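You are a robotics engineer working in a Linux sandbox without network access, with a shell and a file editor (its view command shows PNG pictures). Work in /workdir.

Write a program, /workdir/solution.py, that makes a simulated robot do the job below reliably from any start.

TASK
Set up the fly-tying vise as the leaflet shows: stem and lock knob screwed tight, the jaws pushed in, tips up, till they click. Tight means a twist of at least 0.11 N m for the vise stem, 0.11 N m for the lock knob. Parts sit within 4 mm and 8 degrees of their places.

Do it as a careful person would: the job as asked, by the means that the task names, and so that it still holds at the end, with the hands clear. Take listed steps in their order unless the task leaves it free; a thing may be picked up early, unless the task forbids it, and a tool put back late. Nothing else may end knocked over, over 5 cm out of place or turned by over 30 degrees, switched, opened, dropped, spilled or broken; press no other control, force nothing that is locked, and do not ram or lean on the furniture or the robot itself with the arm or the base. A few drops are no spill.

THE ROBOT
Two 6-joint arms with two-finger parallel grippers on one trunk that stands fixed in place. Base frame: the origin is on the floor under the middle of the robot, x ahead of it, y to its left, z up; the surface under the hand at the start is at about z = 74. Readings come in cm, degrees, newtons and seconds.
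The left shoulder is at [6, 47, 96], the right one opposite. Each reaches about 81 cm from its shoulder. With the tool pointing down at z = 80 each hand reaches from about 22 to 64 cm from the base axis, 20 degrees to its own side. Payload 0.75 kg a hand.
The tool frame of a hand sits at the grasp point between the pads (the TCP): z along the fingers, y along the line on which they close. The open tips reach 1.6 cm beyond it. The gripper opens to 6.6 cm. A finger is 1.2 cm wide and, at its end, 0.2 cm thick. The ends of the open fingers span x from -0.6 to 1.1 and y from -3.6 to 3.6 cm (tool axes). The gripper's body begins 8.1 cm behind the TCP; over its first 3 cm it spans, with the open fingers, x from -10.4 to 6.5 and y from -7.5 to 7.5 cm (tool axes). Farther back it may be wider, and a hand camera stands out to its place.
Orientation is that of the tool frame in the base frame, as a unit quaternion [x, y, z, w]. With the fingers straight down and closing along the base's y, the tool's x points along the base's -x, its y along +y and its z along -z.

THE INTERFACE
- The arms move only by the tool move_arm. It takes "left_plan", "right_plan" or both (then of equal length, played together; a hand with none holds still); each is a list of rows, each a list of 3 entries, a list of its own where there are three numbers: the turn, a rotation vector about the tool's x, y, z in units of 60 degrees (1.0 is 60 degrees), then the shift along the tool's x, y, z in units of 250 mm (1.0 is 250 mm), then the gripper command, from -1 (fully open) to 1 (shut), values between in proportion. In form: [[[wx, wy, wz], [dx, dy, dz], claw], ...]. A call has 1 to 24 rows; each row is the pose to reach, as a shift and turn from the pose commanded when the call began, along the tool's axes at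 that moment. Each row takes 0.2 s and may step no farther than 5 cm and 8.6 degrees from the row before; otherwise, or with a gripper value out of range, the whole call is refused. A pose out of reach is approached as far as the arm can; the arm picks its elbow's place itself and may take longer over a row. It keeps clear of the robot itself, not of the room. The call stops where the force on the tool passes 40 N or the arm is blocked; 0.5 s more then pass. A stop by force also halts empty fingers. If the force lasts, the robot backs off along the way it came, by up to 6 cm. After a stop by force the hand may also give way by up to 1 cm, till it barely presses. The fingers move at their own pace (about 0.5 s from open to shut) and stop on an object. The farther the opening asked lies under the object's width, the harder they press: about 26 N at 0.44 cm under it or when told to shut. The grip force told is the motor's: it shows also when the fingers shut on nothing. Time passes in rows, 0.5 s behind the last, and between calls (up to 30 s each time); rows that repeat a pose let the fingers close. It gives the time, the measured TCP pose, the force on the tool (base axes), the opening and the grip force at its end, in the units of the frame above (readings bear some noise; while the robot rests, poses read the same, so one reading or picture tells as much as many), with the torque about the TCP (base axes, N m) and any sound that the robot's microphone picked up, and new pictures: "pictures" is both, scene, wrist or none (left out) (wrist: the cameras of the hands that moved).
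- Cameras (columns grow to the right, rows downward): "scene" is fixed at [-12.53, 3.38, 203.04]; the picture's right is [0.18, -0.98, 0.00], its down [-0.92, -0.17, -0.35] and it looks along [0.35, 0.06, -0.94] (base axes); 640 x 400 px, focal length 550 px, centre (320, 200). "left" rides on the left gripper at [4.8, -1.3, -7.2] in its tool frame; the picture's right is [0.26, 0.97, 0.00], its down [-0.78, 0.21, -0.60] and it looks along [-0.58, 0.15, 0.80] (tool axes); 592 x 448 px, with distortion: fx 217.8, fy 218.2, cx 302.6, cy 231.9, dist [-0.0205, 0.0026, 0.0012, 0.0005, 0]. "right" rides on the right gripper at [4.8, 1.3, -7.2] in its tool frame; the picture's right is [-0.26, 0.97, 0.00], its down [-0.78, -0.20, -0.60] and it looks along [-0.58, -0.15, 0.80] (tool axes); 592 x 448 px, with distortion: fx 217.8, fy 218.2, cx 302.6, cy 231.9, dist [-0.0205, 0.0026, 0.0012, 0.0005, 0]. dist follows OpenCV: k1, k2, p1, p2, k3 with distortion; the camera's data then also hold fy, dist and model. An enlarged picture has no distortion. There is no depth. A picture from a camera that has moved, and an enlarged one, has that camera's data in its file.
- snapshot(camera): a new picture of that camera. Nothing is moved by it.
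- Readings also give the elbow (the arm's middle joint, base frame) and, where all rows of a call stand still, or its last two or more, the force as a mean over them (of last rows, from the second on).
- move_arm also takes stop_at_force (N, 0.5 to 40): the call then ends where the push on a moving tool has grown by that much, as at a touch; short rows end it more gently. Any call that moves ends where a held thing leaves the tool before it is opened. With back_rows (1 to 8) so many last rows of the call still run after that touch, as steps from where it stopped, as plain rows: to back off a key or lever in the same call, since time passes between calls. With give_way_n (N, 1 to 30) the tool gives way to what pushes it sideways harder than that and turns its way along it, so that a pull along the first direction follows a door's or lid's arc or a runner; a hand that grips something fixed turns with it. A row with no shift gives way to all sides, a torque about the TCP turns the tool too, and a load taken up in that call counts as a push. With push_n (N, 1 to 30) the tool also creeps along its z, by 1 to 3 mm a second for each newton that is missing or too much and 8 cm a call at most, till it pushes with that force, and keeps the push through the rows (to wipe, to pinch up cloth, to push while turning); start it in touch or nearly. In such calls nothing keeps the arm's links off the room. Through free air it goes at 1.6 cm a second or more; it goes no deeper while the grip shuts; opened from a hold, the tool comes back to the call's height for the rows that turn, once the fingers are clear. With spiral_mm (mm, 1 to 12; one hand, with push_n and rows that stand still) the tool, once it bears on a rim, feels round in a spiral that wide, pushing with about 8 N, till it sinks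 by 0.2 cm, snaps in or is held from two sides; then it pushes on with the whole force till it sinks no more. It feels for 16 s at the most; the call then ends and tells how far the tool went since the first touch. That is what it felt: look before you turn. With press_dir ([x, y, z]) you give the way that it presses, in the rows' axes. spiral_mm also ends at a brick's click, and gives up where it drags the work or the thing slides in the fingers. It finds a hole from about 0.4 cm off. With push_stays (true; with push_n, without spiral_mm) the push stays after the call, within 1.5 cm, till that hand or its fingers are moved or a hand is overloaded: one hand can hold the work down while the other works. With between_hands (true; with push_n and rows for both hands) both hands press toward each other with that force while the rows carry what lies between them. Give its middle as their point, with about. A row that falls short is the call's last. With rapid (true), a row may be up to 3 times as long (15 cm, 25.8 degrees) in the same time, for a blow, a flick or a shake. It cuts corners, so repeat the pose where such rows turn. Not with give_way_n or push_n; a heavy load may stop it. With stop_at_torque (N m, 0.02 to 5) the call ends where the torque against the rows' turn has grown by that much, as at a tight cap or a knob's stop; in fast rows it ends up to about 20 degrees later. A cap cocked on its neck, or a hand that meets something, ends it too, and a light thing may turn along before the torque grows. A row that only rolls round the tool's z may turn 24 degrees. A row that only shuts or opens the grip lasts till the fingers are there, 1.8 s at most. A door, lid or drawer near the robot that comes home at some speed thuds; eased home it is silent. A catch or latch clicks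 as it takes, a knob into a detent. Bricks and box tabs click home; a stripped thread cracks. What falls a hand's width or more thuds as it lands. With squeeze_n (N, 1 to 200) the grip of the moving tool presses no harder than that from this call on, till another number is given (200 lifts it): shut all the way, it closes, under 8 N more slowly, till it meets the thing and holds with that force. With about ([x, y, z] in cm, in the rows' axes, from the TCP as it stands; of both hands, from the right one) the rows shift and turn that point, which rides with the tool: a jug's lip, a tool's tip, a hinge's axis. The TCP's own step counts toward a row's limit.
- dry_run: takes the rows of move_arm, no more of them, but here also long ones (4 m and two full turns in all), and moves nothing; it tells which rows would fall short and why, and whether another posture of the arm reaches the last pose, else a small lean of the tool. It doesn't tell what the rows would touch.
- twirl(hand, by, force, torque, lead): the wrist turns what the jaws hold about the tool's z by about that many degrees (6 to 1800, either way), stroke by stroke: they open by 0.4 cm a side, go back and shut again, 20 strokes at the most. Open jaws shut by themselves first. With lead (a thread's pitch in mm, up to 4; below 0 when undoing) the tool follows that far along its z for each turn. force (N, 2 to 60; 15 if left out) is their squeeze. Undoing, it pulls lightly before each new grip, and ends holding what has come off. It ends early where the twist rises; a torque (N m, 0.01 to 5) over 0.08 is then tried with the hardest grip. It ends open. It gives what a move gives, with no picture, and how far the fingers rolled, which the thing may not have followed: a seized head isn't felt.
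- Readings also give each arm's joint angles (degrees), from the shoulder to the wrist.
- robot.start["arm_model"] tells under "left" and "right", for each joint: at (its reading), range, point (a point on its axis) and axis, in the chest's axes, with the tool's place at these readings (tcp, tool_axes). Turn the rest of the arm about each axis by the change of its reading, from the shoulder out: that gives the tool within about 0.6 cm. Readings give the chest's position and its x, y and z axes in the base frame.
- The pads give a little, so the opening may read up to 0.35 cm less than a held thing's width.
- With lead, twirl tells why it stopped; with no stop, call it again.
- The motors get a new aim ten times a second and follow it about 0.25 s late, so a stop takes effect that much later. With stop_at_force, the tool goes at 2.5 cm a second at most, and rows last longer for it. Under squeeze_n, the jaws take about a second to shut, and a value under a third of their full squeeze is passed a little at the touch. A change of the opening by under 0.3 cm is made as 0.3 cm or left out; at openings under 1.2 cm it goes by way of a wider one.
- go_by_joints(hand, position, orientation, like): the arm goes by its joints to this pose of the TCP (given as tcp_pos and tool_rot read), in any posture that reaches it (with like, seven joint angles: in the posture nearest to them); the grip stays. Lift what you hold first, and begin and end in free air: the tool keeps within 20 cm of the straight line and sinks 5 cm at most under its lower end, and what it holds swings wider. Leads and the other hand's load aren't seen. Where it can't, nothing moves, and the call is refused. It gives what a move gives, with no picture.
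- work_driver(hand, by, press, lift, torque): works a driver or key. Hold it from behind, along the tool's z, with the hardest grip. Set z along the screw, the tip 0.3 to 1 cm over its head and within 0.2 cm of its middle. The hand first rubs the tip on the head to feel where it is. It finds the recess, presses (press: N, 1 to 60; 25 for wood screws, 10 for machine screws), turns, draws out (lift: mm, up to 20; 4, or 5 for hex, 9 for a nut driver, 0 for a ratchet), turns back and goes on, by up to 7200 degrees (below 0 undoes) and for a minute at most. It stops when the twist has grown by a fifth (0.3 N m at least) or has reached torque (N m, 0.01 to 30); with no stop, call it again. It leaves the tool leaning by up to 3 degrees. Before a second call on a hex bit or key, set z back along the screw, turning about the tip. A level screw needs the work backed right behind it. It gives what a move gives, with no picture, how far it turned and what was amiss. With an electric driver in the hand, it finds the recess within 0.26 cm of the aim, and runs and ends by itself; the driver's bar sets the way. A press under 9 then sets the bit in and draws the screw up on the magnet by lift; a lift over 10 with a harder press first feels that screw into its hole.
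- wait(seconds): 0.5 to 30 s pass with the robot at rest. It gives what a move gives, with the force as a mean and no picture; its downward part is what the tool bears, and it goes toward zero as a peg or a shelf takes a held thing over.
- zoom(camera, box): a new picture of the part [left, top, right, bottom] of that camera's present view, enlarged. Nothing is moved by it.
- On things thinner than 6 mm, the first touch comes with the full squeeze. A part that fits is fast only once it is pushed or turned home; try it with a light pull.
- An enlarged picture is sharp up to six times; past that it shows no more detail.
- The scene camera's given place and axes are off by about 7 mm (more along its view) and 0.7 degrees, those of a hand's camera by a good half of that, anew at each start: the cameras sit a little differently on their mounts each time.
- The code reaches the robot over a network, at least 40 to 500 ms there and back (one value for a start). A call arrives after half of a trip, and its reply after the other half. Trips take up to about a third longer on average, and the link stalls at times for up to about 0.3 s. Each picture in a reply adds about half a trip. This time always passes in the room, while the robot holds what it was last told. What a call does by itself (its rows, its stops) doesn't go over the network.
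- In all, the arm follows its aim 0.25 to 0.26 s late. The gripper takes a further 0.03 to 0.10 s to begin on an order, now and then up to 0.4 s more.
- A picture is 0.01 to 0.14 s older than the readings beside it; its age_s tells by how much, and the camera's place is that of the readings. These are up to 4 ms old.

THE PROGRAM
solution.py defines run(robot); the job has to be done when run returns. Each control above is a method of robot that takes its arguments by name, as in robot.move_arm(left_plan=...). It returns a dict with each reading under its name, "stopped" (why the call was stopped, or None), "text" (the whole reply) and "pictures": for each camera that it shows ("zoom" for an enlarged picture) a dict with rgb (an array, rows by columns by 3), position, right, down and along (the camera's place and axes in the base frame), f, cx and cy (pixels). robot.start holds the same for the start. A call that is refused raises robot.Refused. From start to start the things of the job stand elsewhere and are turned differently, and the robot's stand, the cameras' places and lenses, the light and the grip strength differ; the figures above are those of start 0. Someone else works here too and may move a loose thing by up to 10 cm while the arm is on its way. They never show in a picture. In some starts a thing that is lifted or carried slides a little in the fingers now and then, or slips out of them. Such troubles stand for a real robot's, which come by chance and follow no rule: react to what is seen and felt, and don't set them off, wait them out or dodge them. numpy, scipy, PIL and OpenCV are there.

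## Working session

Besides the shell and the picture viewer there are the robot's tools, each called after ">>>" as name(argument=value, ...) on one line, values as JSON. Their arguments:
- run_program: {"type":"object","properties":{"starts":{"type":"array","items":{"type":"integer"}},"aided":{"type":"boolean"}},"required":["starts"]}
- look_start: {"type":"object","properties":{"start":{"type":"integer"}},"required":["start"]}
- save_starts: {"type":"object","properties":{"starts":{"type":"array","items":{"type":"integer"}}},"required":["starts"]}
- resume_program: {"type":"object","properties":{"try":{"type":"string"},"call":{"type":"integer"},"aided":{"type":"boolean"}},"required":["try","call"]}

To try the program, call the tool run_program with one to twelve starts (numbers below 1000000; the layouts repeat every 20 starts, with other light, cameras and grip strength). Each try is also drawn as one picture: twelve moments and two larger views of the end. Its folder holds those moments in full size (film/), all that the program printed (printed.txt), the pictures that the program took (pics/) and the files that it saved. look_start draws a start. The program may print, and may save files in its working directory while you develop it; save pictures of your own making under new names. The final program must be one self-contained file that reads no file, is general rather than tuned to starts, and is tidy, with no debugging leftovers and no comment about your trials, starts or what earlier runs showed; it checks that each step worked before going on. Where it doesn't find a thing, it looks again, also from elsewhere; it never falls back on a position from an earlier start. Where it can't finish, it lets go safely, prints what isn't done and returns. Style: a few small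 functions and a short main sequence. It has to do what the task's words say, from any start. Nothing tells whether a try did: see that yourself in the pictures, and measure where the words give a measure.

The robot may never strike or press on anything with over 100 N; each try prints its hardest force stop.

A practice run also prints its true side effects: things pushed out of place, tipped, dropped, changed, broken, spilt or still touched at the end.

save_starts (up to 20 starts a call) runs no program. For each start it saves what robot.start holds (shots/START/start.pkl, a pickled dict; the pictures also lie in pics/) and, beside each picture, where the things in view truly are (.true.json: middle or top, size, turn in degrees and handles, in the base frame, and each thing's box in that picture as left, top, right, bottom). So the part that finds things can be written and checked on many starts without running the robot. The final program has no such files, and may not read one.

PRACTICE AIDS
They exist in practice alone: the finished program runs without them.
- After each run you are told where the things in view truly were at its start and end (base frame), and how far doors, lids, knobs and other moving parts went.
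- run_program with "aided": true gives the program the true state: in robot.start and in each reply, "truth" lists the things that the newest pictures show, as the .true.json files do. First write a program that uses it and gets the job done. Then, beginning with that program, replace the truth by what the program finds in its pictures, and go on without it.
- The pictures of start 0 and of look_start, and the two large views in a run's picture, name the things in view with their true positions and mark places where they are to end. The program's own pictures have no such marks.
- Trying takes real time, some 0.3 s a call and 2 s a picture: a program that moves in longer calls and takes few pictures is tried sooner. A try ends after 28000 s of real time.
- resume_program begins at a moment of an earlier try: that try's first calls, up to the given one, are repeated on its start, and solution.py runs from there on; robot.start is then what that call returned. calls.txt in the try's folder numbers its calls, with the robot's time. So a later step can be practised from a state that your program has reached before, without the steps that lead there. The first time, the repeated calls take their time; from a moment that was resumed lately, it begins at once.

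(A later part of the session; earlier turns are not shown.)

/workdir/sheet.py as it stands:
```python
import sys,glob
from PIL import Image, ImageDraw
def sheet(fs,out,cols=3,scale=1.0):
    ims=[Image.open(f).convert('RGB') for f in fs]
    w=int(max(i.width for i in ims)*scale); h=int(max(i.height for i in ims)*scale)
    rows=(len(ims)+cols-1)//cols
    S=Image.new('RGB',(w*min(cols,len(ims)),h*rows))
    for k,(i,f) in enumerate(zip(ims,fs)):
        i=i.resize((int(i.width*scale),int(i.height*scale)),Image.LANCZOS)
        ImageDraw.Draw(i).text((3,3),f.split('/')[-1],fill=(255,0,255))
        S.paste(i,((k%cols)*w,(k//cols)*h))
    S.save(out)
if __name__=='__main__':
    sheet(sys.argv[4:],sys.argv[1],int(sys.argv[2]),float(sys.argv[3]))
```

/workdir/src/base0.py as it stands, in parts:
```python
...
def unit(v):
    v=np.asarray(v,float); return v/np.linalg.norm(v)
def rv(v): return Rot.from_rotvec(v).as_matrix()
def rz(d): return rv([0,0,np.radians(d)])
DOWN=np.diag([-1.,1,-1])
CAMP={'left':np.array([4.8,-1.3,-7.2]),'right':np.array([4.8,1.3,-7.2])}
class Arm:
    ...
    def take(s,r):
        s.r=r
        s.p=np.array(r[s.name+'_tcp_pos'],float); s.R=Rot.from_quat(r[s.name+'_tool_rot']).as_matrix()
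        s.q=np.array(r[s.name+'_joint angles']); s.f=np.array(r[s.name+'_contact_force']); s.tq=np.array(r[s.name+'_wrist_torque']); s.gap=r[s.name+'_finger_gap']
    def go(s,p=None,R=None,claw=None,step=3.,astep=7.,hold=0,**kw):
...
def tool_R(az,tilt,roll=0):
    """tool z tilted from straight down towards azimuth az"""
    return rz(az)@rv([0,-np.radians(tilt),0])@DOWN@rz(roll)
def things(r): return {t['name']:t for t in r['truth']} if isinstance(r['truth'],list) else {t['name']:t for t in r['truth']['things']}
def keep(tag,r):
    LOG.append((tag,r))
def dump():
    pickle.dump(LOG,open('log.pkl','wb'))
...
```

View /workdir/v/a.png

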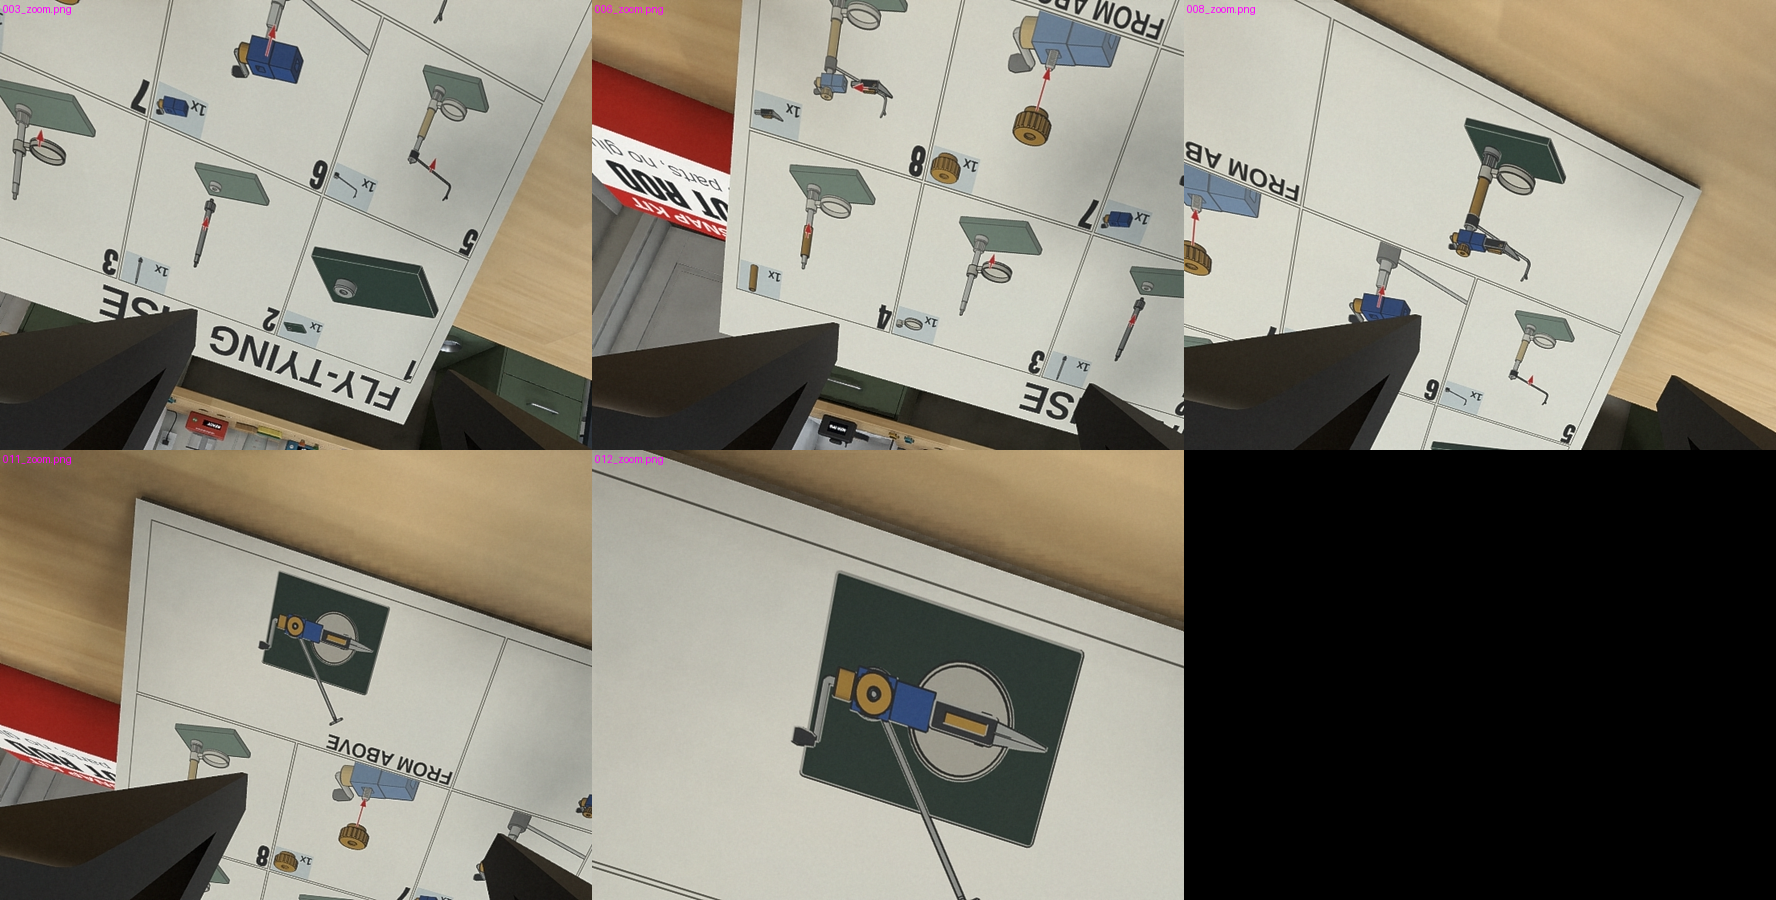

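View /workdir/v/b.png

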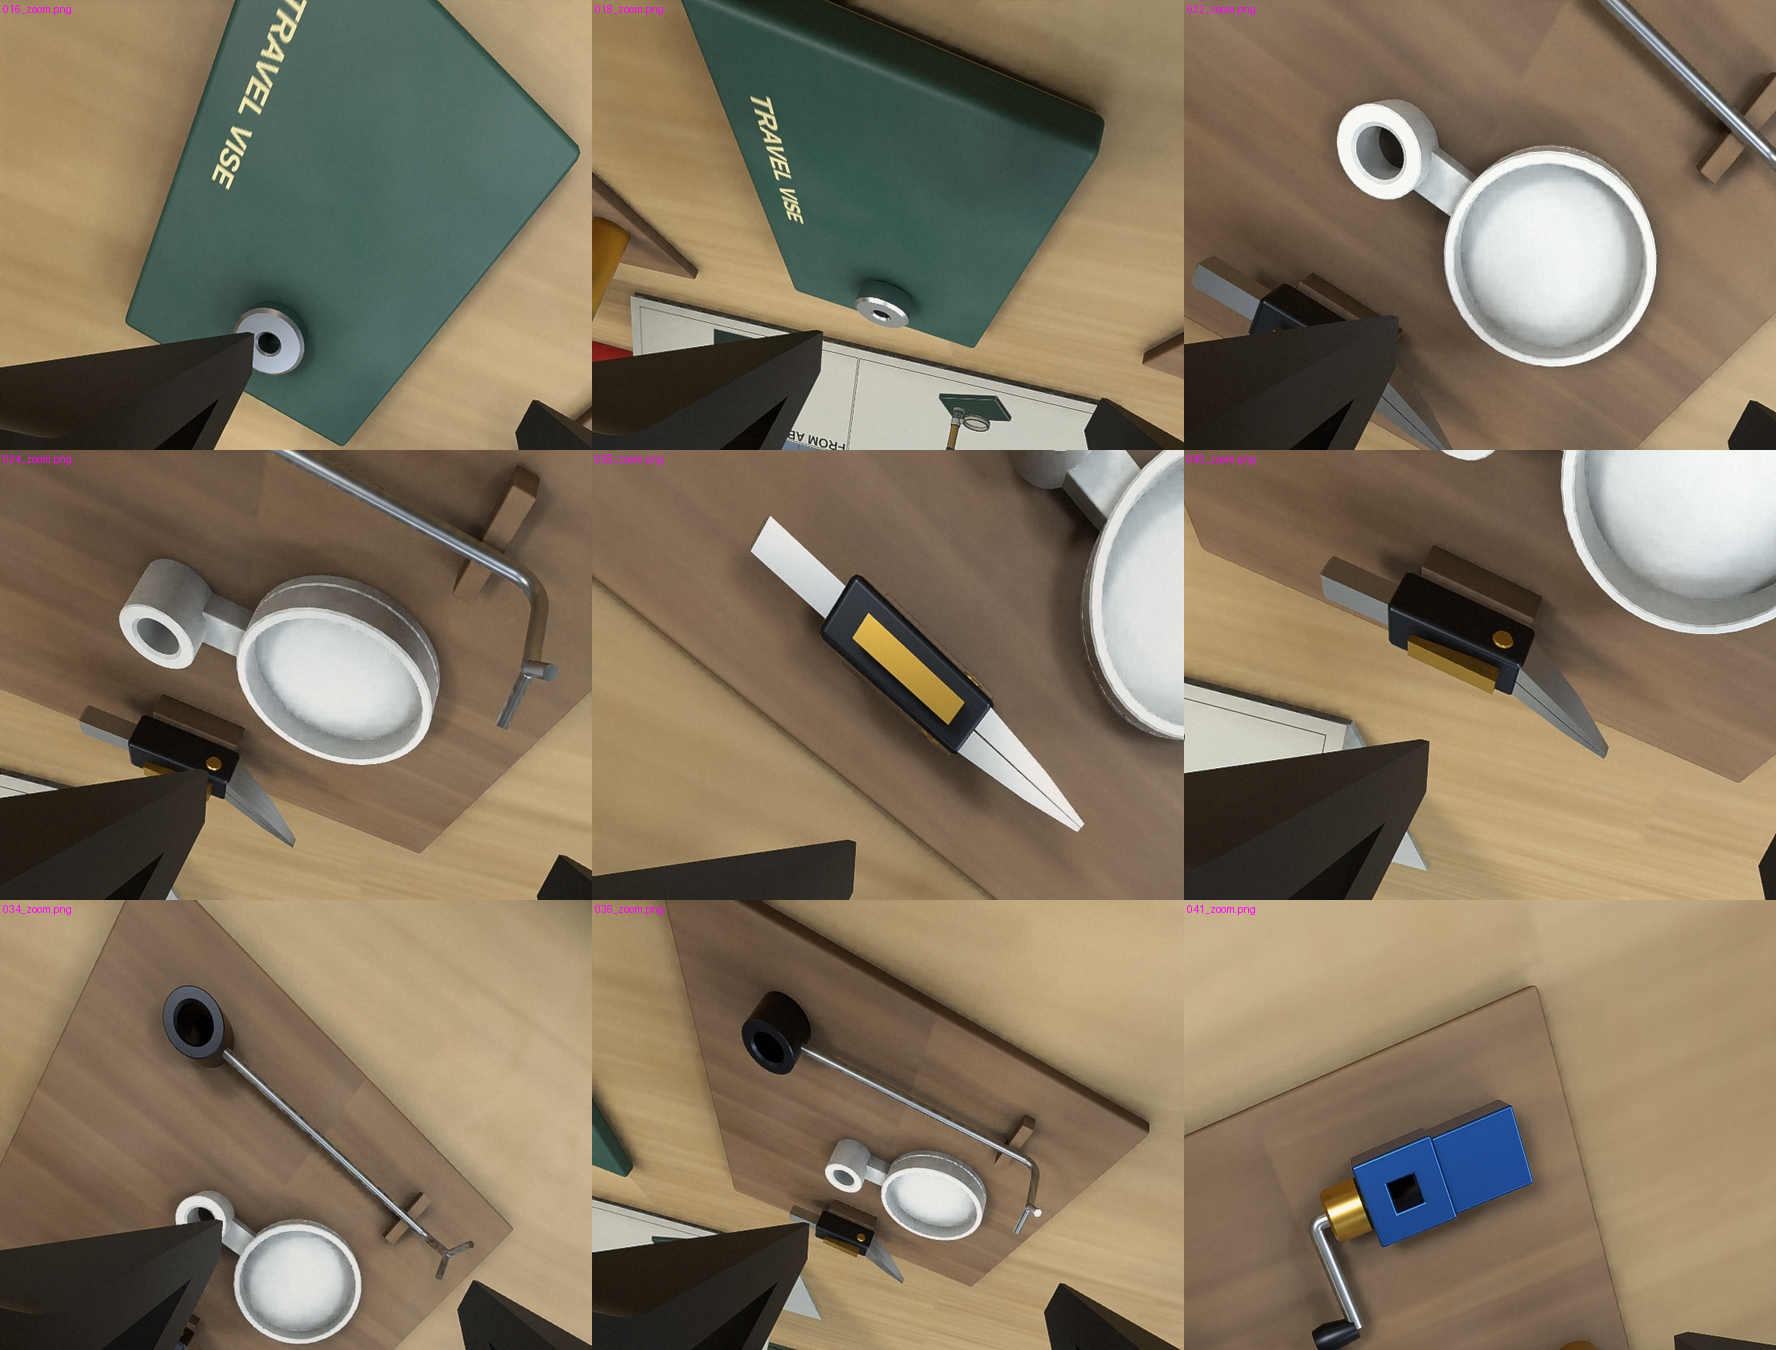

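View /workdir/v/c.png

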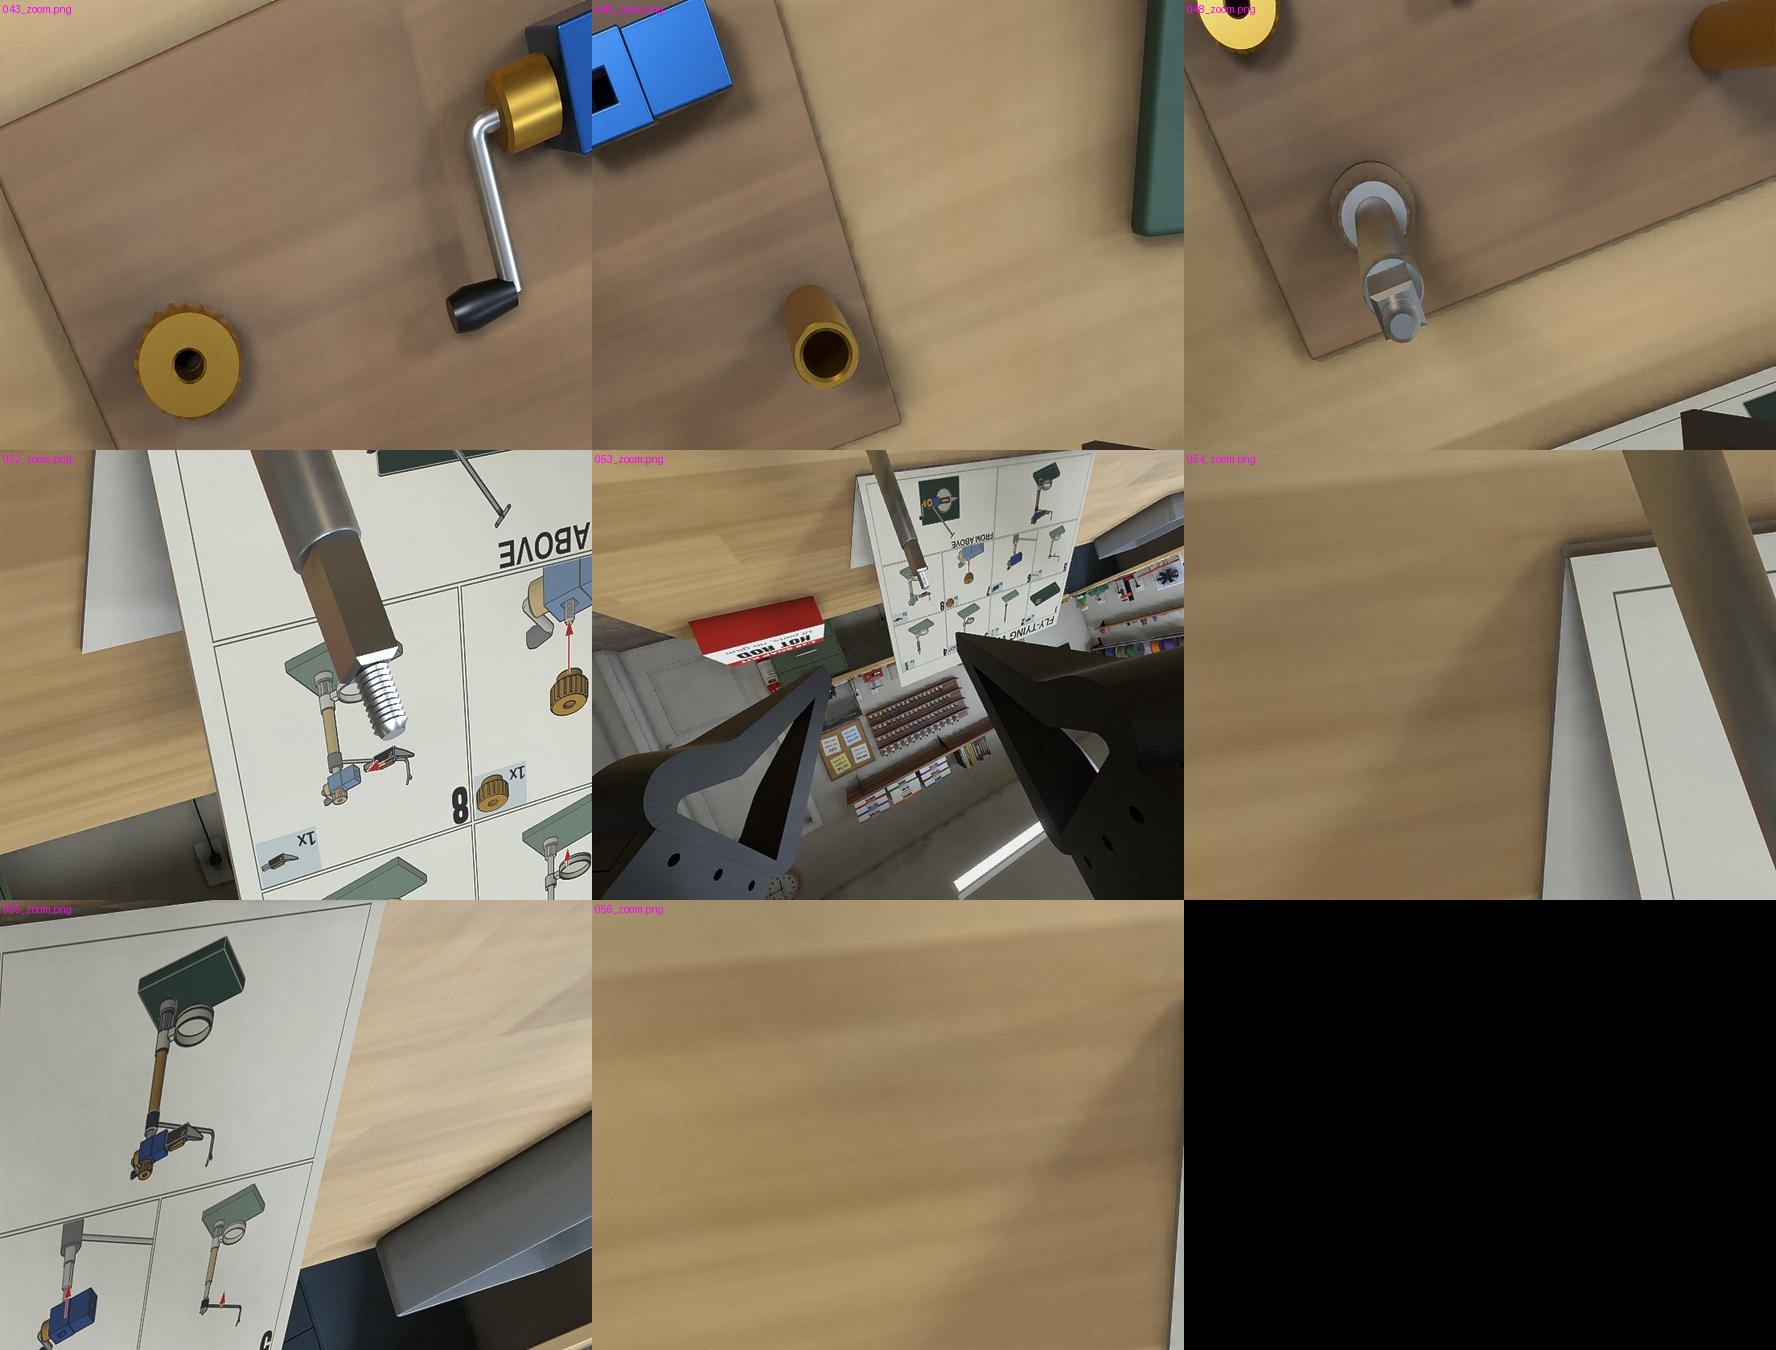

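```bash
cd /workdir
cat > src/kin0.py <<'E'
def ry(d): return rv([0,np.radians(d),0])
SH={'left':np.array([6,47,96.]),'right':np.array([6,-47,96.])}
SG={'left':-1,'right':1}
UP=np.hypot(30,6); OFF=np.degrees(np.arctan2(6,30))
def fk(n,q):
    s=SG[n]; A=rz(s*q[0]); e=SH[n]+A@ry(q[1]+OFF)@[0,0,UP]; B=A@ry(q[1]+q[3]); w=e+B@[0,0,30]
    R=B@rz(s*q[4])@ry(q[5])@rz(s*q[6]); return w+R@[0,0,20],R
def ik(n,p,R):
    s=SG[n]; d=p-R@[0,0,20]-SH[n]; D=np.linalg.norm(d)
    if D>59.5: return []
    az=np.degrees(np.arctan2(d[1],d[0])); pit=np.degrees(np.arctan2(np.hypot(*d[:2]),d[2]))
    a=np.degrees(np.arccos((UP**2+D*D-900)/(2*UP*D))); b=np.degrees(np.arccos((900+D*D-UP**2)/(60*D)))
    q1=pit-a-OFF; q3=pit+b-q1
    W=(rz(az)@ry(q1+q3)).T@R; out=[]
    for f in (1,-1):
        q5=f*np.degrees(np.arccos(np.clip(W[2,2],-1,1))); q4=np.degrees(np.arctan2(f*W[1,2],f*W[0,2])); q6=np.degrees(np.arctan2(f*W[2,1],-f*W[2,0]))
        q=np.array([s*az,q1,0,q3,s*q4,q5,s*q6])
        if -100<q1<68 and q3<170 and abs(q4)<170 and abs(q6)<170 and -100<q5<122: out.append(q)
    return out
def jump(a,p,R,q):
    r=a.robot.go_by_joints(hand=a.name,position=[float(x) for x in p],orientation=[float(x) for x in Rot.from_matrix(R).as_quat()],like=[float(x) for x in q])
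    a.take(r); a.cp=a.p.copy(); a.cR=a.R.copy(); return r
E
cat > exp/cal1.py <<'E'
def run(robot):
    keep('start',robot.start)
    T=things(robot.start)
    rng=np.random.default_rng(1)
    L=Arm(robot,'left'); R=Arm(robot,'right')
    for a in (L,R): print(fk(a.name,a.q)[0]-a.p, ik(a.name,a.p,a.R), a.q)
    ped=np.array(T['vise pedestal']['centre'])
    lf=T['leaflet']['centre'][0]
    for a,b,s in ((L,R,1),(R,L,-1)):
        b.go([22,-s*35,108],DOWN); a.go([30,s*15,105],DOWN)
        n=0
        while n<45:
            P=ped+[rng.uniform(-6,3),rng.uniform(-5,25) if s>0 else rng.uniform(-25,0),0]
            tilt=rng.choice([0,0,15,30,45,60]); az=rng.uniform(-70,70)-s*40
            Rm=tool_R(az,tilt,rng.uniform(-180,180) if tilt<20 else 0)
            p=P-Rm@(CAMP[a.name]+unit([-0.15,0,1])*rng.uniform(22,36))
            qs=[q for q in ik(a.name,p,Rm) if abs(q[5])>15 and abs(q[4])<100]
            if not qs: continue
            q=qs[0]; ok=True
            for t in np.linspace(0,1,15):
                pp,RR=fk(a.name,a.q+(q-a.q)*t)
                for v in ([0,0,2],[-11,0,-8],[7,0,-8],[0,8,-8],[0,-8,-8]):
                    x=pp+RR@v
                    if x[2]<86 or (x[2]<97 and np.hypot(*(x[:2]-T['vise stem']['centre'][:2]))<12) or (x[2]<106 and x[0]>lf-16+(x[2]-74)*0.6) or x[1]*s<-15 or x[0]<14: ok=False
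            if not ok: continue
            t0=a.r['time_s']
            try: r=jump(a,p,Rm,q)
            except robot.Refused as e: print('refused',e); n+=0.2; continue
            if n==0: print(r['text'])
            print(a.name,'dt %.1f'%(r['time_s']-t0),a.p-p,a.q-q,fk(a.name,a.q)[0]-a.p,r['stopped'])
            z=robot.zoom(camera=a.name,box=[0,0,592,448]); keep(a.name,dict(z,arm=a.r)); n+=1
        a.go(a.p+[0,0,6])
        jump(a,[25,s*30,108],DOWN,ik(a.name,np.array([25,s*30,108]),DOWN)[0])
    dump()
E
cat src/base0.py src/kin0.py exp/cal1.py > solution.py
```

```text
(no output)
```

>>> run_program(starts=[6,11,14], aided=true)

```text
start 6: the simulator could not run this start; take another

start 11: the simulator could not run this start; take another

start 14: the program crashed; ended at 0 s after 0 calls; force stops 0; side effects: none; picture: runs/004_start14/film.png
truly, at the start (base frame, cm): vise pedestal middle [47.9, 12.7, 75.4], turned -153.0 degrees; clippings dish middle [58.9, 40.0, 75.0], turned -42.0 degrees; spacer sleeve middle [48.0, -0.4, 78.0], turned -150.0 degrees; bobbin cradle middle [36.9, 37.4, 77.2], turned -88.0 degrees; rotary head middle [41.3, -7.0, 75.9], turned 90.0 degrees; vise stem middle [50.3, -13.0, 83.8], turned -75.0 degrees; lock knob middle [42.4, -13.8, 75.5], turned -58.0 degrees; vise jaws middle [49.1, 37.2, 77.2], turned 83.0 degrees; vise stem board middle [45.2, -9.2, 75.0], turned -75.0 degrees
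truly, at the end (base frame, cm): vise pedestal middle [47.9, 12.7, 75.4], turned -153.0 degrees; clippings dish middle [58.9, 40.0, 75.0], turned -42.0 degrees; spacer sleeve middle [48.0, -0.4, 78.0], turned -150.0 degrees; bobbin cradle middle [36.9, 37.4, 77.2], turned -88.0 degrees; rotary head middle [41.3, -7.0, 75.9], turned 90.0 degrees; vise stem middle [50.3, -13.0, 83.8], turned -75.0 degrees; lock knob middle [42.4, -13.8, 75.5], turned -58.0 degrees; vise jaws middle [49.1, 37.2, 77.2], turned 83.0 degrees; vise stem board middle [45.2, -9.2, 75.0], turned -75.0 degrees
[ 0.04 -0.02 -0.04] [array([60.29, 15.21,  0.  , 68.86, -0.02, 97.11, 60.06])] [60.2 15.3  0.  68.8  0.1 97.1 60. ]
[0.01 0.03 0.02] [array([52.1 , 16.98,  0.  , 71.21, -0.02, 92.95, 51.75])] [52.1 17.1  0.  71.   0.  93.1 51.7]
Traceback (most recent call last):
  File "solution.py", line 89, in run
    lf=T['leaflet']['centre'][0]
       ~^^^^^^^^^^^
KeyError: 'leaflet'
```

```bash
cd /workdir; ls runs; head -45 runs/004_start6/printed.txt | cut -c1-250
```

```text
002_start6
003_start6
004_start11
004_start14
004_start6
[-0.03 -0.05 -0.02] [array([52.46, 19.92,  0.  , 71.13, -0.06, 90.35, 52.35])] [52.5 19.9  0.  71.2  0.  90.2 52.3]
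[ 0.   -0.   -0.06] [array([50.71, 10.  ,  0.  , 76.82, -0.21, 94.34, 50.47])] [50.7 10.1  0.  76.8 -0.2 94.4 50.4]
time_s: 5.2
left_tcp_pos: [34.87, 34.62, 95.24]
left_tool_rot: [-0.706, 0.708, 0.009, -0.003]
left_contact_force: [3.9, -0.4, -0.6]
left_wrist_torque: [-0.01, 0.02, -0.03]
left_finger_gap: 6.6
left_grip_force: 0.1
left_joint angles: [23.2, -3.8, 0.0, 115.5, 0.0, 69.4, 113.0]
left_elbow: [9.6, 45.41, 126.3]
right_tcp_pos: [21.98, -34.85, 107.82]
right_tool_rot: [0.002, 1.0, 0.003, 0.002]
right_contact_force: [0.6, 0.7, 0.1]
right_wrist_torque: [-0.01, 0.0, -0.03]
right_finger_gap: 6.6
right_grip_force: 0.1
right_joint angles: [37.0, -30.1, 0.0, 114.7, 0.2, 95.1, 37.2]
right_elbow: [-1.9, -52.99, 124.9]
chest position: [0.01, -0.01, 96.0]
chest axes: [[1.0, 0.0, 0.0], [0.0, 1.0, 0.0], [0.0, 0.0, 1.0]]
left dt 1.7 [-0.13 -0.14 -0.58] [ 0.31  1.11  0.   -0.08  0.    0.06 -0.44] [ 0.07 -0.02  0.  ] None
left dt 2.9 [-0.32  0.65 -0.78] [-0.38  0.44  0.    0.96 -0.22  0.1   0.24] [ 0.04 -0.01 -0.06] None
left dt 2.3 [-0.19 -0.08 -0.52] [ 0.41  1.16  0.   -0.18 -0.5   0.13  0.24] [ 0.01 -0.07 -0.03] None
left dt 2.4 [-0.24  0.47 -0.79] [-0.46  0.44  0.    1.04  0.4  -0.18 -0.47] [ 0.04 -0.04 -0.04] None
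left dt 2.5 [ 0.03  0.27 -0.56] [-0.37  1.18  0.   -0.15  0.09  0.22  0.35] [ 0.04 -0.05 -0.03] None
left dt 2.3 [-0.61 -0.06 -0.63] [ 0.3   0.42  0.    0.84 -0.42 -0.21  0.03] [ 0.06 -0.04 -0.03] None
left dt 1.8 [-0.19  0.31 -1.21] [-0.16  1.66  0.   -0.01 -0.36  0.25 -0.1 ] [ 0.02 -0.03 -0.09] None
left dt 3.3 [-0.04  0.44 -0.97] [-0.46  0.42  0.    1.28  0.2  -0.4  -0.34] [ 0.04  0.03 -0.05] None
left dt 2.8 [ 0.19  0.06 -0.64] [-0.51  1.18  0.   -0.02  0.23 -0.06  0.23] [ 0.03 -0.02 -0.01] None
left dt 2.6 [-0.18 -0.15 -0.16] [ 0.53  0.22  0.   -0.21 -0.83 -0.01  0.63] [ 0.03  0.01 -0.02] None
left dt 1.7 [ 0.07 -0.05 -0.12] [ 0.39  0.1   0.    0.01 -0.03 -0.6   0.17] [ 0.03 -0.02 -0.03] None
left dt 2.5 [-0.29  0.41 -0.76] [-0.16  0.37  0.    1.01  0.   -0.08 -0.16] [ 0.04  0.03 -0.  ] None
left dt 2.4 [-0.39 -0.04 -1.45] [ 0.47  1.42  0.    1.05 -0.1  -0.27 -0.39] [ 0.02 -0.06 -0.04] None
left dt 2.8 [-0.25 -0.08 -0.65] [ 0.28  1.16  0.    0.02  0.09  0.05 -0.76] [ 0.05 -0.02 -0.01] None
left dt 3.5 [-0.15  0.49 -0.83] [-0.35  0.4   0.    1.13  0.1  -0.43  0.41] [ 0.05 -0.04 -0.03] None
left dt 2.6 [-0.12 -0.17 -0.37] [ 0.54  1.02  0.   -0.18 -0.34 -0.09 -0.1 ] [ 0.03 -0.01  0.  ] None
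left dt 2.2 [-0.48  0.51 -0.62] [-0.44  0.27  0.    0.91 -0.18  0.12 -0.44] [ 0.06 -0.04  0.  ] None
left dt 2.7 [ 0.01  0.12 -0.31] [-0.34  0.59  0.    0.05  0.16  0.   -0.33] [ 0.04 -0.03  0.03] None
left dt 1.8 [-0.49  0.6  -0.69] [-0.33  0.16  0.    0.96 -0.42  0.37  0.74] [ 0.02  0.   -0.04] None
left dt 2.8 [-0.13  0.44 -0.74] [-0.41  0.48  0.    0.93  0.1  -0.21 -0.62] [ 0.07 -0.06 -0.04] None
left dt 1.9 [ 0.    0.43 -0.85] [-0.33  0.56  0.    0.86  0.    0.09  0.32] [ 0.02 -0.04 -0.04] None
left dt 2.1 [-0.06 -0.15 -0.78] [ 0.36  1.29  0.   -0.08 -0.25  0.16  0.15] [ 0.07 -0.01  0.03] None
left dt 2.8 [-0.08  0.   -0.27] [ 0.33  0.94  0.   -0.25 -0.42 -0.18  0.22] [ 0.06  0.01 -0.01] None
left dt 2.7 [-0.29  0.25 -0.63] [-0.27  0.34  0.    0.92  0.1  -0.06 -0.56] [ 0.06 -0.02 -0.03] None
```

```bash
cd /workdir; ps aux --sort=-%cpu | head -5 | cut -c1-160; for r in 004_start6 004_start11; do echo == $r; ls -la --time-style=full-iso runs/$r | tail -n +4 | cut -c24-; ls runs/$r/pics | wc -l; ls -lt --time-style=full-iso runs/$r/pics | sed -n 2p| cut -c24-; grep -c ' dt ' runs/$r/printed.txt; tail -3 runs/$r/printed.txt | cut -c1-200; done
```

```text
USER       PID %CPU %MEM    VSZ   RSS TTY      STAT START   TIME COMMAND
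root         1  0.1  0.3  64740 12784 ?        S<Ll 14:45   0:54 /process_api --firecracker-init --addr 0.0.0.0:2024 --max-ws-buffer-size 32768 --block-local-co
root      1190  0.1  0.0      0     0 ?        I    22:45   0:00 [kworker/0:0-events]
root      1257  0.0  0.0      0     0 ?        I    22:45   0:00 [kdamond.0]
== 004_start6
t 12288 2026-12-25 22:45:03.638927858 +0000 .link
t  4096 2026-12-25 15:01:45.220218365 +0000 pics
t  9347 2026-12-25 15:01:44.247048173 +0000 printed.txt
t  6101 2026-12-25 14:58:23.246981754 +0000 solution.py
158
t    271 1970-01-01 00:00:00.000000000 +0000 000_left.json
76
right dt 3.3 [-0.5  -0.17 -0.99] [ 0.39  0.68  0.    0.72 -0.1   0.3   0.34] [-0.03  0.03 -0.02] None
right dt 2.5 [ 0.17 -0.02 -1.89] [-0.24  2.01  0.    0.15  0.06 -0.03 -0.56] [ 0.05  0.03 -0.07] None
right dt 2.4 [ 0.16 -0.38 -1.06] [-0.48  1.56  0.   -0.28  0.81 -0.   -0.33] [ 0.04  0.03 -0.05] None
== 004_start11
t 12288 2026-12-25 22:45:04.790927900 +0000 .link
t  4096 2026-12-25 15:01:36.224130862 +0000 pics
t  9449 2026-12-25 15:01:35.381521952 +0000 printed.txt
t  6101 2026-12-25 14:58:24.403632985 +0000 solution.py
160
t    272 1970-01-01 00:00:00.000000000 +0000 000_left.json
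77
right dt 1.7 [-0.09 -0.35 -2.37] [-0.22  2.01  0.    0.98  0.4   0.15  0.23] [ 0.01  0.04 -0.03] None
right dt 1.4 [-0.16 -0.   -0.53] [-0.19  0.28  0.    0.24  0.9  -0.44  0.24] [0.04 0.03 0.01] None
right dt 2.1 [-0.27 -0.01 -0.97] [ 0.34  1.6   0.   -0.39  0.72  0.33 -0.16] [ 0.08  0.02 -0.04] None
```

```bash
cd /workdir
cat > src/geo.py <<'E'
# ---------------------------------------------------------------- geometry

X, Y, Z = np.eye(3)


def unit(v):
    return np.asarray(v, float) / np.linalg.norm(v)


def turn(axis, degrees):
    """The 4x4 pose of a turn about an axis through the origin."""
    return frame(np.zeros(3), Rotation.from_rotvec(unit(axis) * np.radians(degrees)).as_matrix())


def frame(position, axes=np.eye(3)):
    pose = np.eye(4)
    pose[:3, :3], pose[:3, 3] = axes, position
    return pose


def shift(x=0.0, y=0.0, z=0.0):
    return frame([x, y, z])


def apply(pose, points):
    return np.asarray(points) @ pose[:3, :3].T + pose[:3, 3]


def nudge(pose, twist):
    """A pose shifted by twist[:3] and turned about its own origin by twist[3:] (radians)."""
    return frame(pose[:3, 3] + twist[:3], Rotation.from_rotvec(twist[3:]).as_matrix() @ pose[:3, :3])


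def offset(start, goal):
    """The twist that nudges start onto goal."""
    return np.r_[goal[:3, 3] - start[:3, 3], Rotation.from_matrix(goal[:3, :3] @ start[:3, :3].T).as_rotvec()]


def heading(v):
    return np.degrees(np.arctan2(v[1], v[0]))


def angle(a, b):
    return np.degrees(np.arccos(np.clip(unit(a) @ unit(b), -1, 1)))


def wrap(degrees, period=360.0):
    return (degrees + period / 2) % period - period / 2


def aligning(a, b):
    """The least turn that takes direction a to direction b."""
    return frame(np.zeros(3), Rotation.align_vectors([b], [a])[0].as_matrix())


class Solid:
    """A convex piece. Its faces hide things and block the hand; its edges are sought in pictures."""

    def __init__(self, points, paint=None, creases=True):
        self.points, self.paint = np.asarray(points, float), paint
        hull = ConvexHull(self.points)
        self.planes = np.unique(hull.equations.round(4), axis=0)
        self.centre = (self.points.min(0) + self.points.max(0)) / 2
        self.radius = np.linalg.norm(self.points - self.centre, axis=1).max()
        face, corner = np.divmod(np.arange(hull.neighbors.size), 3)
        other = hull.neighbors.ravel()
        normals = hull.equations[face, :3], hull.equations[other, :3]
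        ends = [self.points[hull.simplices[face, (corner + k) % 3]] for k in (1, 2)]
        bend = (normals[0] * normals[1]).sum(1)
        real = (face < other) & (bend < 0.9999)
        self.edges = np.stack([*ends, *normals], axis=1)[real]
        self.sharp = (bend[real] < 0.85) & creases

    def mark(self, outline, normal):
        """Adds a closed line drawn on one face, such as the rim of a hole."""
        normals = np.tile(normal, (len(outline), 1))
        lines = np.stack([outline, np.roll(outline, 1, 0), normals, normals], axis=1)
        self.edges = np.concatenate([self.edges, lines])
        self.sharp = np.r_[self.sharp, np.ones(len(lines), bool)]
        return self

    def gap(self, points):
        return (points @ self.planes[:, :3].T + self.planes[:, 3]).max(-1)

    def hides(self, eye, points):
        """Which of the points lie behind this solid as seen from the eye."""
        rays, middle = points - eye, self.centre - eye
        along = np.clip(rays @ middle / (rays * rays).sum(1), 0, 1)
        near = np.linalg.norm(rays * along[:, None] - middle, axis=1) < self.radius
        height = self.planes[:, :3] @ eye + self.planes[:, 3] + 0.015
        slope = rays[near] @ self.planes[:, :3].T + 1e-12
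        meet = -height / slope
        enter = np.where(slope < 0, meet, 0).max(1, initial=0)
        near[near] = enter < np.where(slope > 0, meet, 1).min(1, initial=1)
        return near


def circle(radius, z, x=0.0, sides=28):
    a = np.arange(sides) * 2 * np.pi / sides
    radius *= 1 + 3.3 / sides ** 2
    return np.c_[x + radius * np.cos(a), radius * np.sin(a), np.full(sides, z)]


def square(half, z):
    return np.array([[half, half, z], [-half, half, z], [-half, -half, z], [half, -half, z]])


def drum(radius, low, high, chamfer=0.0, x=0.0):
    """The corners of an upright cylinder with chamfered rims."""
    rings = {(radius - chamfer, low), (radius, low + chamfer), (radius, high - chamfer), (radius - chamfer, high)}
    return np.vstack([circle(r, z, x) for r, z in sorted(rings)])


def rod(start, end, radius, end_radius=None):
    axis = np.subtract(end, start)
    rings = [circle(radius, 0, sides=14), circle(end_radius or radius, np.linalg.norm(axis), sides=14)]
    return apply(frame(start) @ aligning(Z, axis), np.vstack(rings))


def block(xs, ys, zs, bevel=0.0):
    """The corners of a box with bevelled edges."""
    corners = np.array(list(itertools.product(xs, ys, zs)), float)
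    inward = np.sign(corners.mean(0) - corners) * bevel
    return np.unique(np.vstack([corners + inward * (1 - axis) for axis in np.eye(3)]), axis=0)


E
cat > src/head.py <<'E'
"""Sets up the fly-tying vise with two soft arms, guided by models of the parts fitted to the hand cameras' pictures."""

import itertools

import cv2
import numpy as np
from numpy.linalg import inv, norm
from scipy.spatial import ConvexHull
from scipy.spatial.transform import Rotation

E
cat > dev0.py <<'E'
exec(open('/workdir/src/head.py').read()); exec(open('/workdir/src/geo.py').read())
import json,glob,pickle,time
from PIL import Image
np.set_printoptions(precision=2, suppress=True, linewidth=170)
def loadpic(f):
    d=json.load(open(f[:-4]+'.json')); d['rgb']=np.array(Image.open(f).convert('RGB')); return d
def campose(d):
    return frame(d['position'],Rotation.from_matrix(np.c_[d['right'],d['down'],d['along']]).as_matrix())
def truth0(s):
    T={}
    for c in ('scene','left','right'):
        for t in json.load(open(f'/workdir/shots/{s%20}/pics/000_{c}.true.json'))['things']: T[t['name']]=t
    return T
E
python3 - <<'E'
exec(open('/workdir/dev0.py').read())
for s in (0,1,2,6,11):
    st=pickle.load(open(f'/workdir/shots/{s}/start.pkl','rb'))
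    for h in ('left','right'):
        H=frame(st[h+'_tcp_pos'],Rotation.from_quat(st[h+'_tool_rot']).as_matrix()); c=st['pictures'][h]
        M=inv(H)@campose(c); print(s,h,M[:3,3],M[:3,2].round(3),M[:3,0].round(3),c['f'],c['fy'],c['cx'],c['cy'],c['rgb'].shape)
for f in sorted(glob.glob('/workdir/runs/004_start11/pics/*zoom.json'))[:2]+sorted(glob.glob('/workdir/runs/003_start6/pics/*zoom.json'))[3:5]: print(open(f).read())
E
f=(runs/004_start11/pics/*zoom*.png); python3 sheet.py v/a.png 4 0.7 ${f[@]:0:4} ${f[@]:50:4}
```

```text
0 left [ 4.92 -1.21 -7.22] [-0.58  0.15  0.8 ] [ 0.26  0.97 -0.  ] 217.8 218.2 302.6 231.9 (448, 592, 3)
0 right [ 4.77  1.32 -7.13] [-0.58 -0.15  0.8 ] [-0.26  0.97 -0.  ] 217.8 218.2 302.6 231.9 (448, 592, 3)
1 left [ 4.79 -1.33 -7.2 ] [-0.58  0.15  0.8 ] [0.26 0.97 0.  ] 217.8 218.2 302.6 231.9 (448, 592, 3)
1 right [ 4.89  1.23 -7.11] [-0.58 -0.15  0.8 ] [-0.25  0.97  0.  ] 217.8 218.2 302.6 231.9 (448, 592, 3)
2 left [ 4.79 -1.25 -7.22] [-0.58  0.15  0.8 ] [0.26 0.97 0.  ] 217.8 218.2 302.6 231.9 (448, 592, 3)
2 right [ 4.77  1.22 -7.12] [-0.58 -0.15  0.8 ] [-0.26  0.97 -0.  ] 217.8 218.2 302.6 231.9 (448, 592, 3)
6 left [ 4.81 -1.3  -7.24] [-0.58  0.15  0.8 ] [0.26 0.97 0.  ] 217.8 218.2 302.6 231.9 (448, 592, 3)
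6 right [ 4.85  1.22 -7.15] [-0.58 -0.15  0.8 ] [-0.26  0.97  0.  ] 217.8 218.2 302.6 231.9 (448, 592, 3)
11 left [ 4.8  -1.3  -7.24] [-0.58  0.15  0.8 ] [0.26 0.97 0.  ] 217.8 218.2 302.6 231.9 (448, 592, 3)
11 right [ 4.86  1.25 -7.13] [-0.58 -0.15  0.8 ] [-0.26  0.97  0.  ] 217.8 218.2 302.6 231.9 (448, 592, 3)
{"position": [41.04, 25.39, 101.98], "right": [-0.9669, -0.2545, 0.0219], "down": [-0.1885, 0.7684, 0.6116], "along": [-0.1724, 0.5871, -0.7909], "f": 208.7, "cx": 303.5, "cy": 233.9, "age_s": 0.033}
{"position": [36.49, 19.9, 96.61], "right": [0.5797, 0.804, -0.1325], "down": [0.6024, -0.3131, 0.7343], "along": [0.5488, -0.5055, -0.6659], "f": 208.7, "cx": 303.5, "cy": 233.9, "age_s": 0.032}
{"position": [36.78, -0.31, 93.68], "right": [-0.0376, 0.9825, -0.1823], "down": [0.1559, 0.186, 0.9701], "along": [0.9871, 0.0081, -0.1602], "f": 379.2, "cx": 363.5, "cy": 419.7, "age_s": 0.108}
{"position": [36.77, -0.31, 93.68], "right": [-0.0376, 0.9824, -0.1825], "down": [0.1559, 0.1861, 0.97], "along": [0.9871, 0.008, -0.1602], "f": 844.5, "cx": 433.8, "cy": 786.5, "age_s": 0.109}
```

View /workdir/v/a.png

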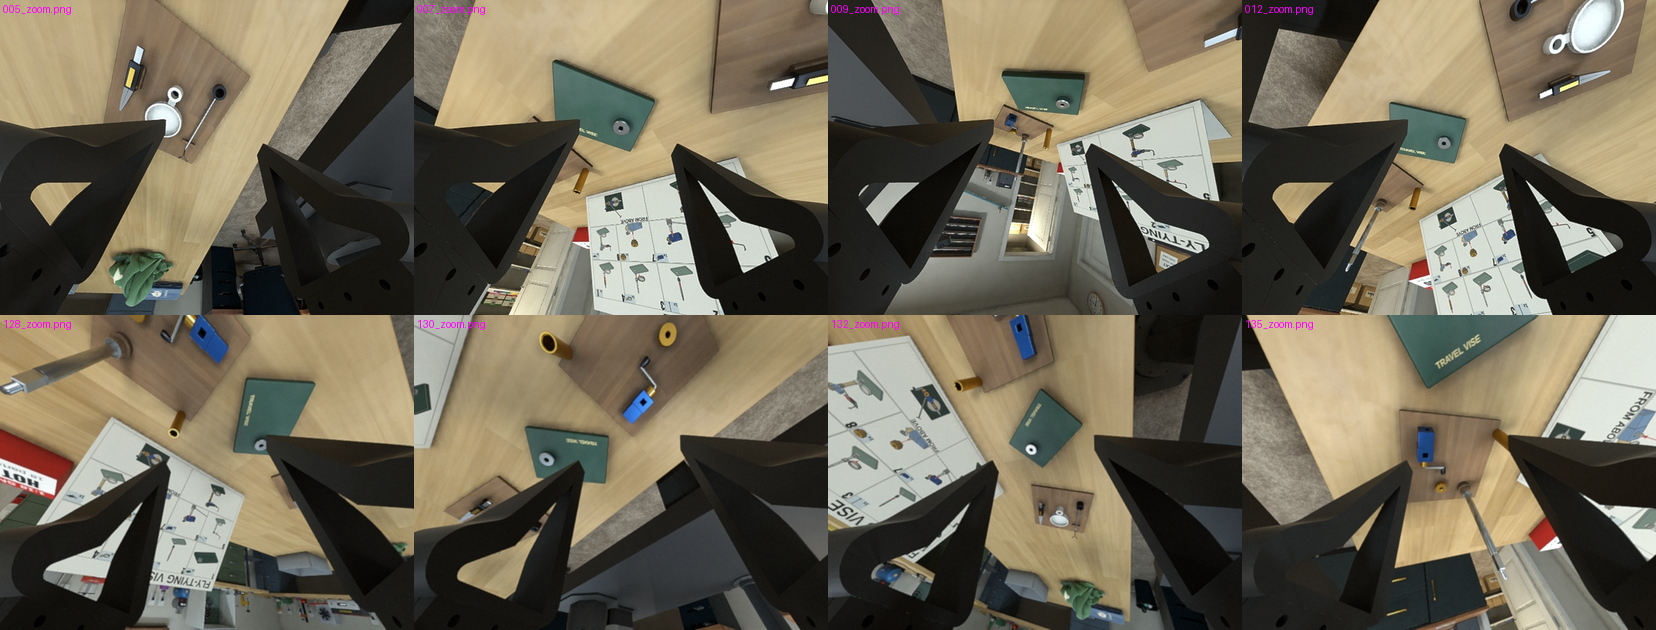

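```bash
cd /workdir; python3 - <<'E'
exec(open('/workdir/dev0.py').read())
fs=sorted(glob.glob('/workdir/runs/004_start11/pics/*zoom.png'))
ims=np.array([np.array(Image.open(f).convert('RGB')) for f in fs[:44]]).astype(np.float32)
m=ims.mean(0); m=(m/255)**0.5*255
m=cv2.resize(m,None,fx=3,fy=3,interpolation=cv2.INTER_CUBIC).clip(0,255).astype(np.uint8)[420:]
Image.fromarray(m).save('v/a.png')
# finger tip spread over starts
o=[]
for s in range(10):
    im=Image.open(f'shots/{s}/pics/000_left.png').crop((200,130,440,250)); o.append(np.array(im.convert('RGB')))
Image.fromarray(np.vstack([np.hstack(o[:5]),np.hstack(o[5:])])).save('v/b.png')
E
```

```text
(no output)
```

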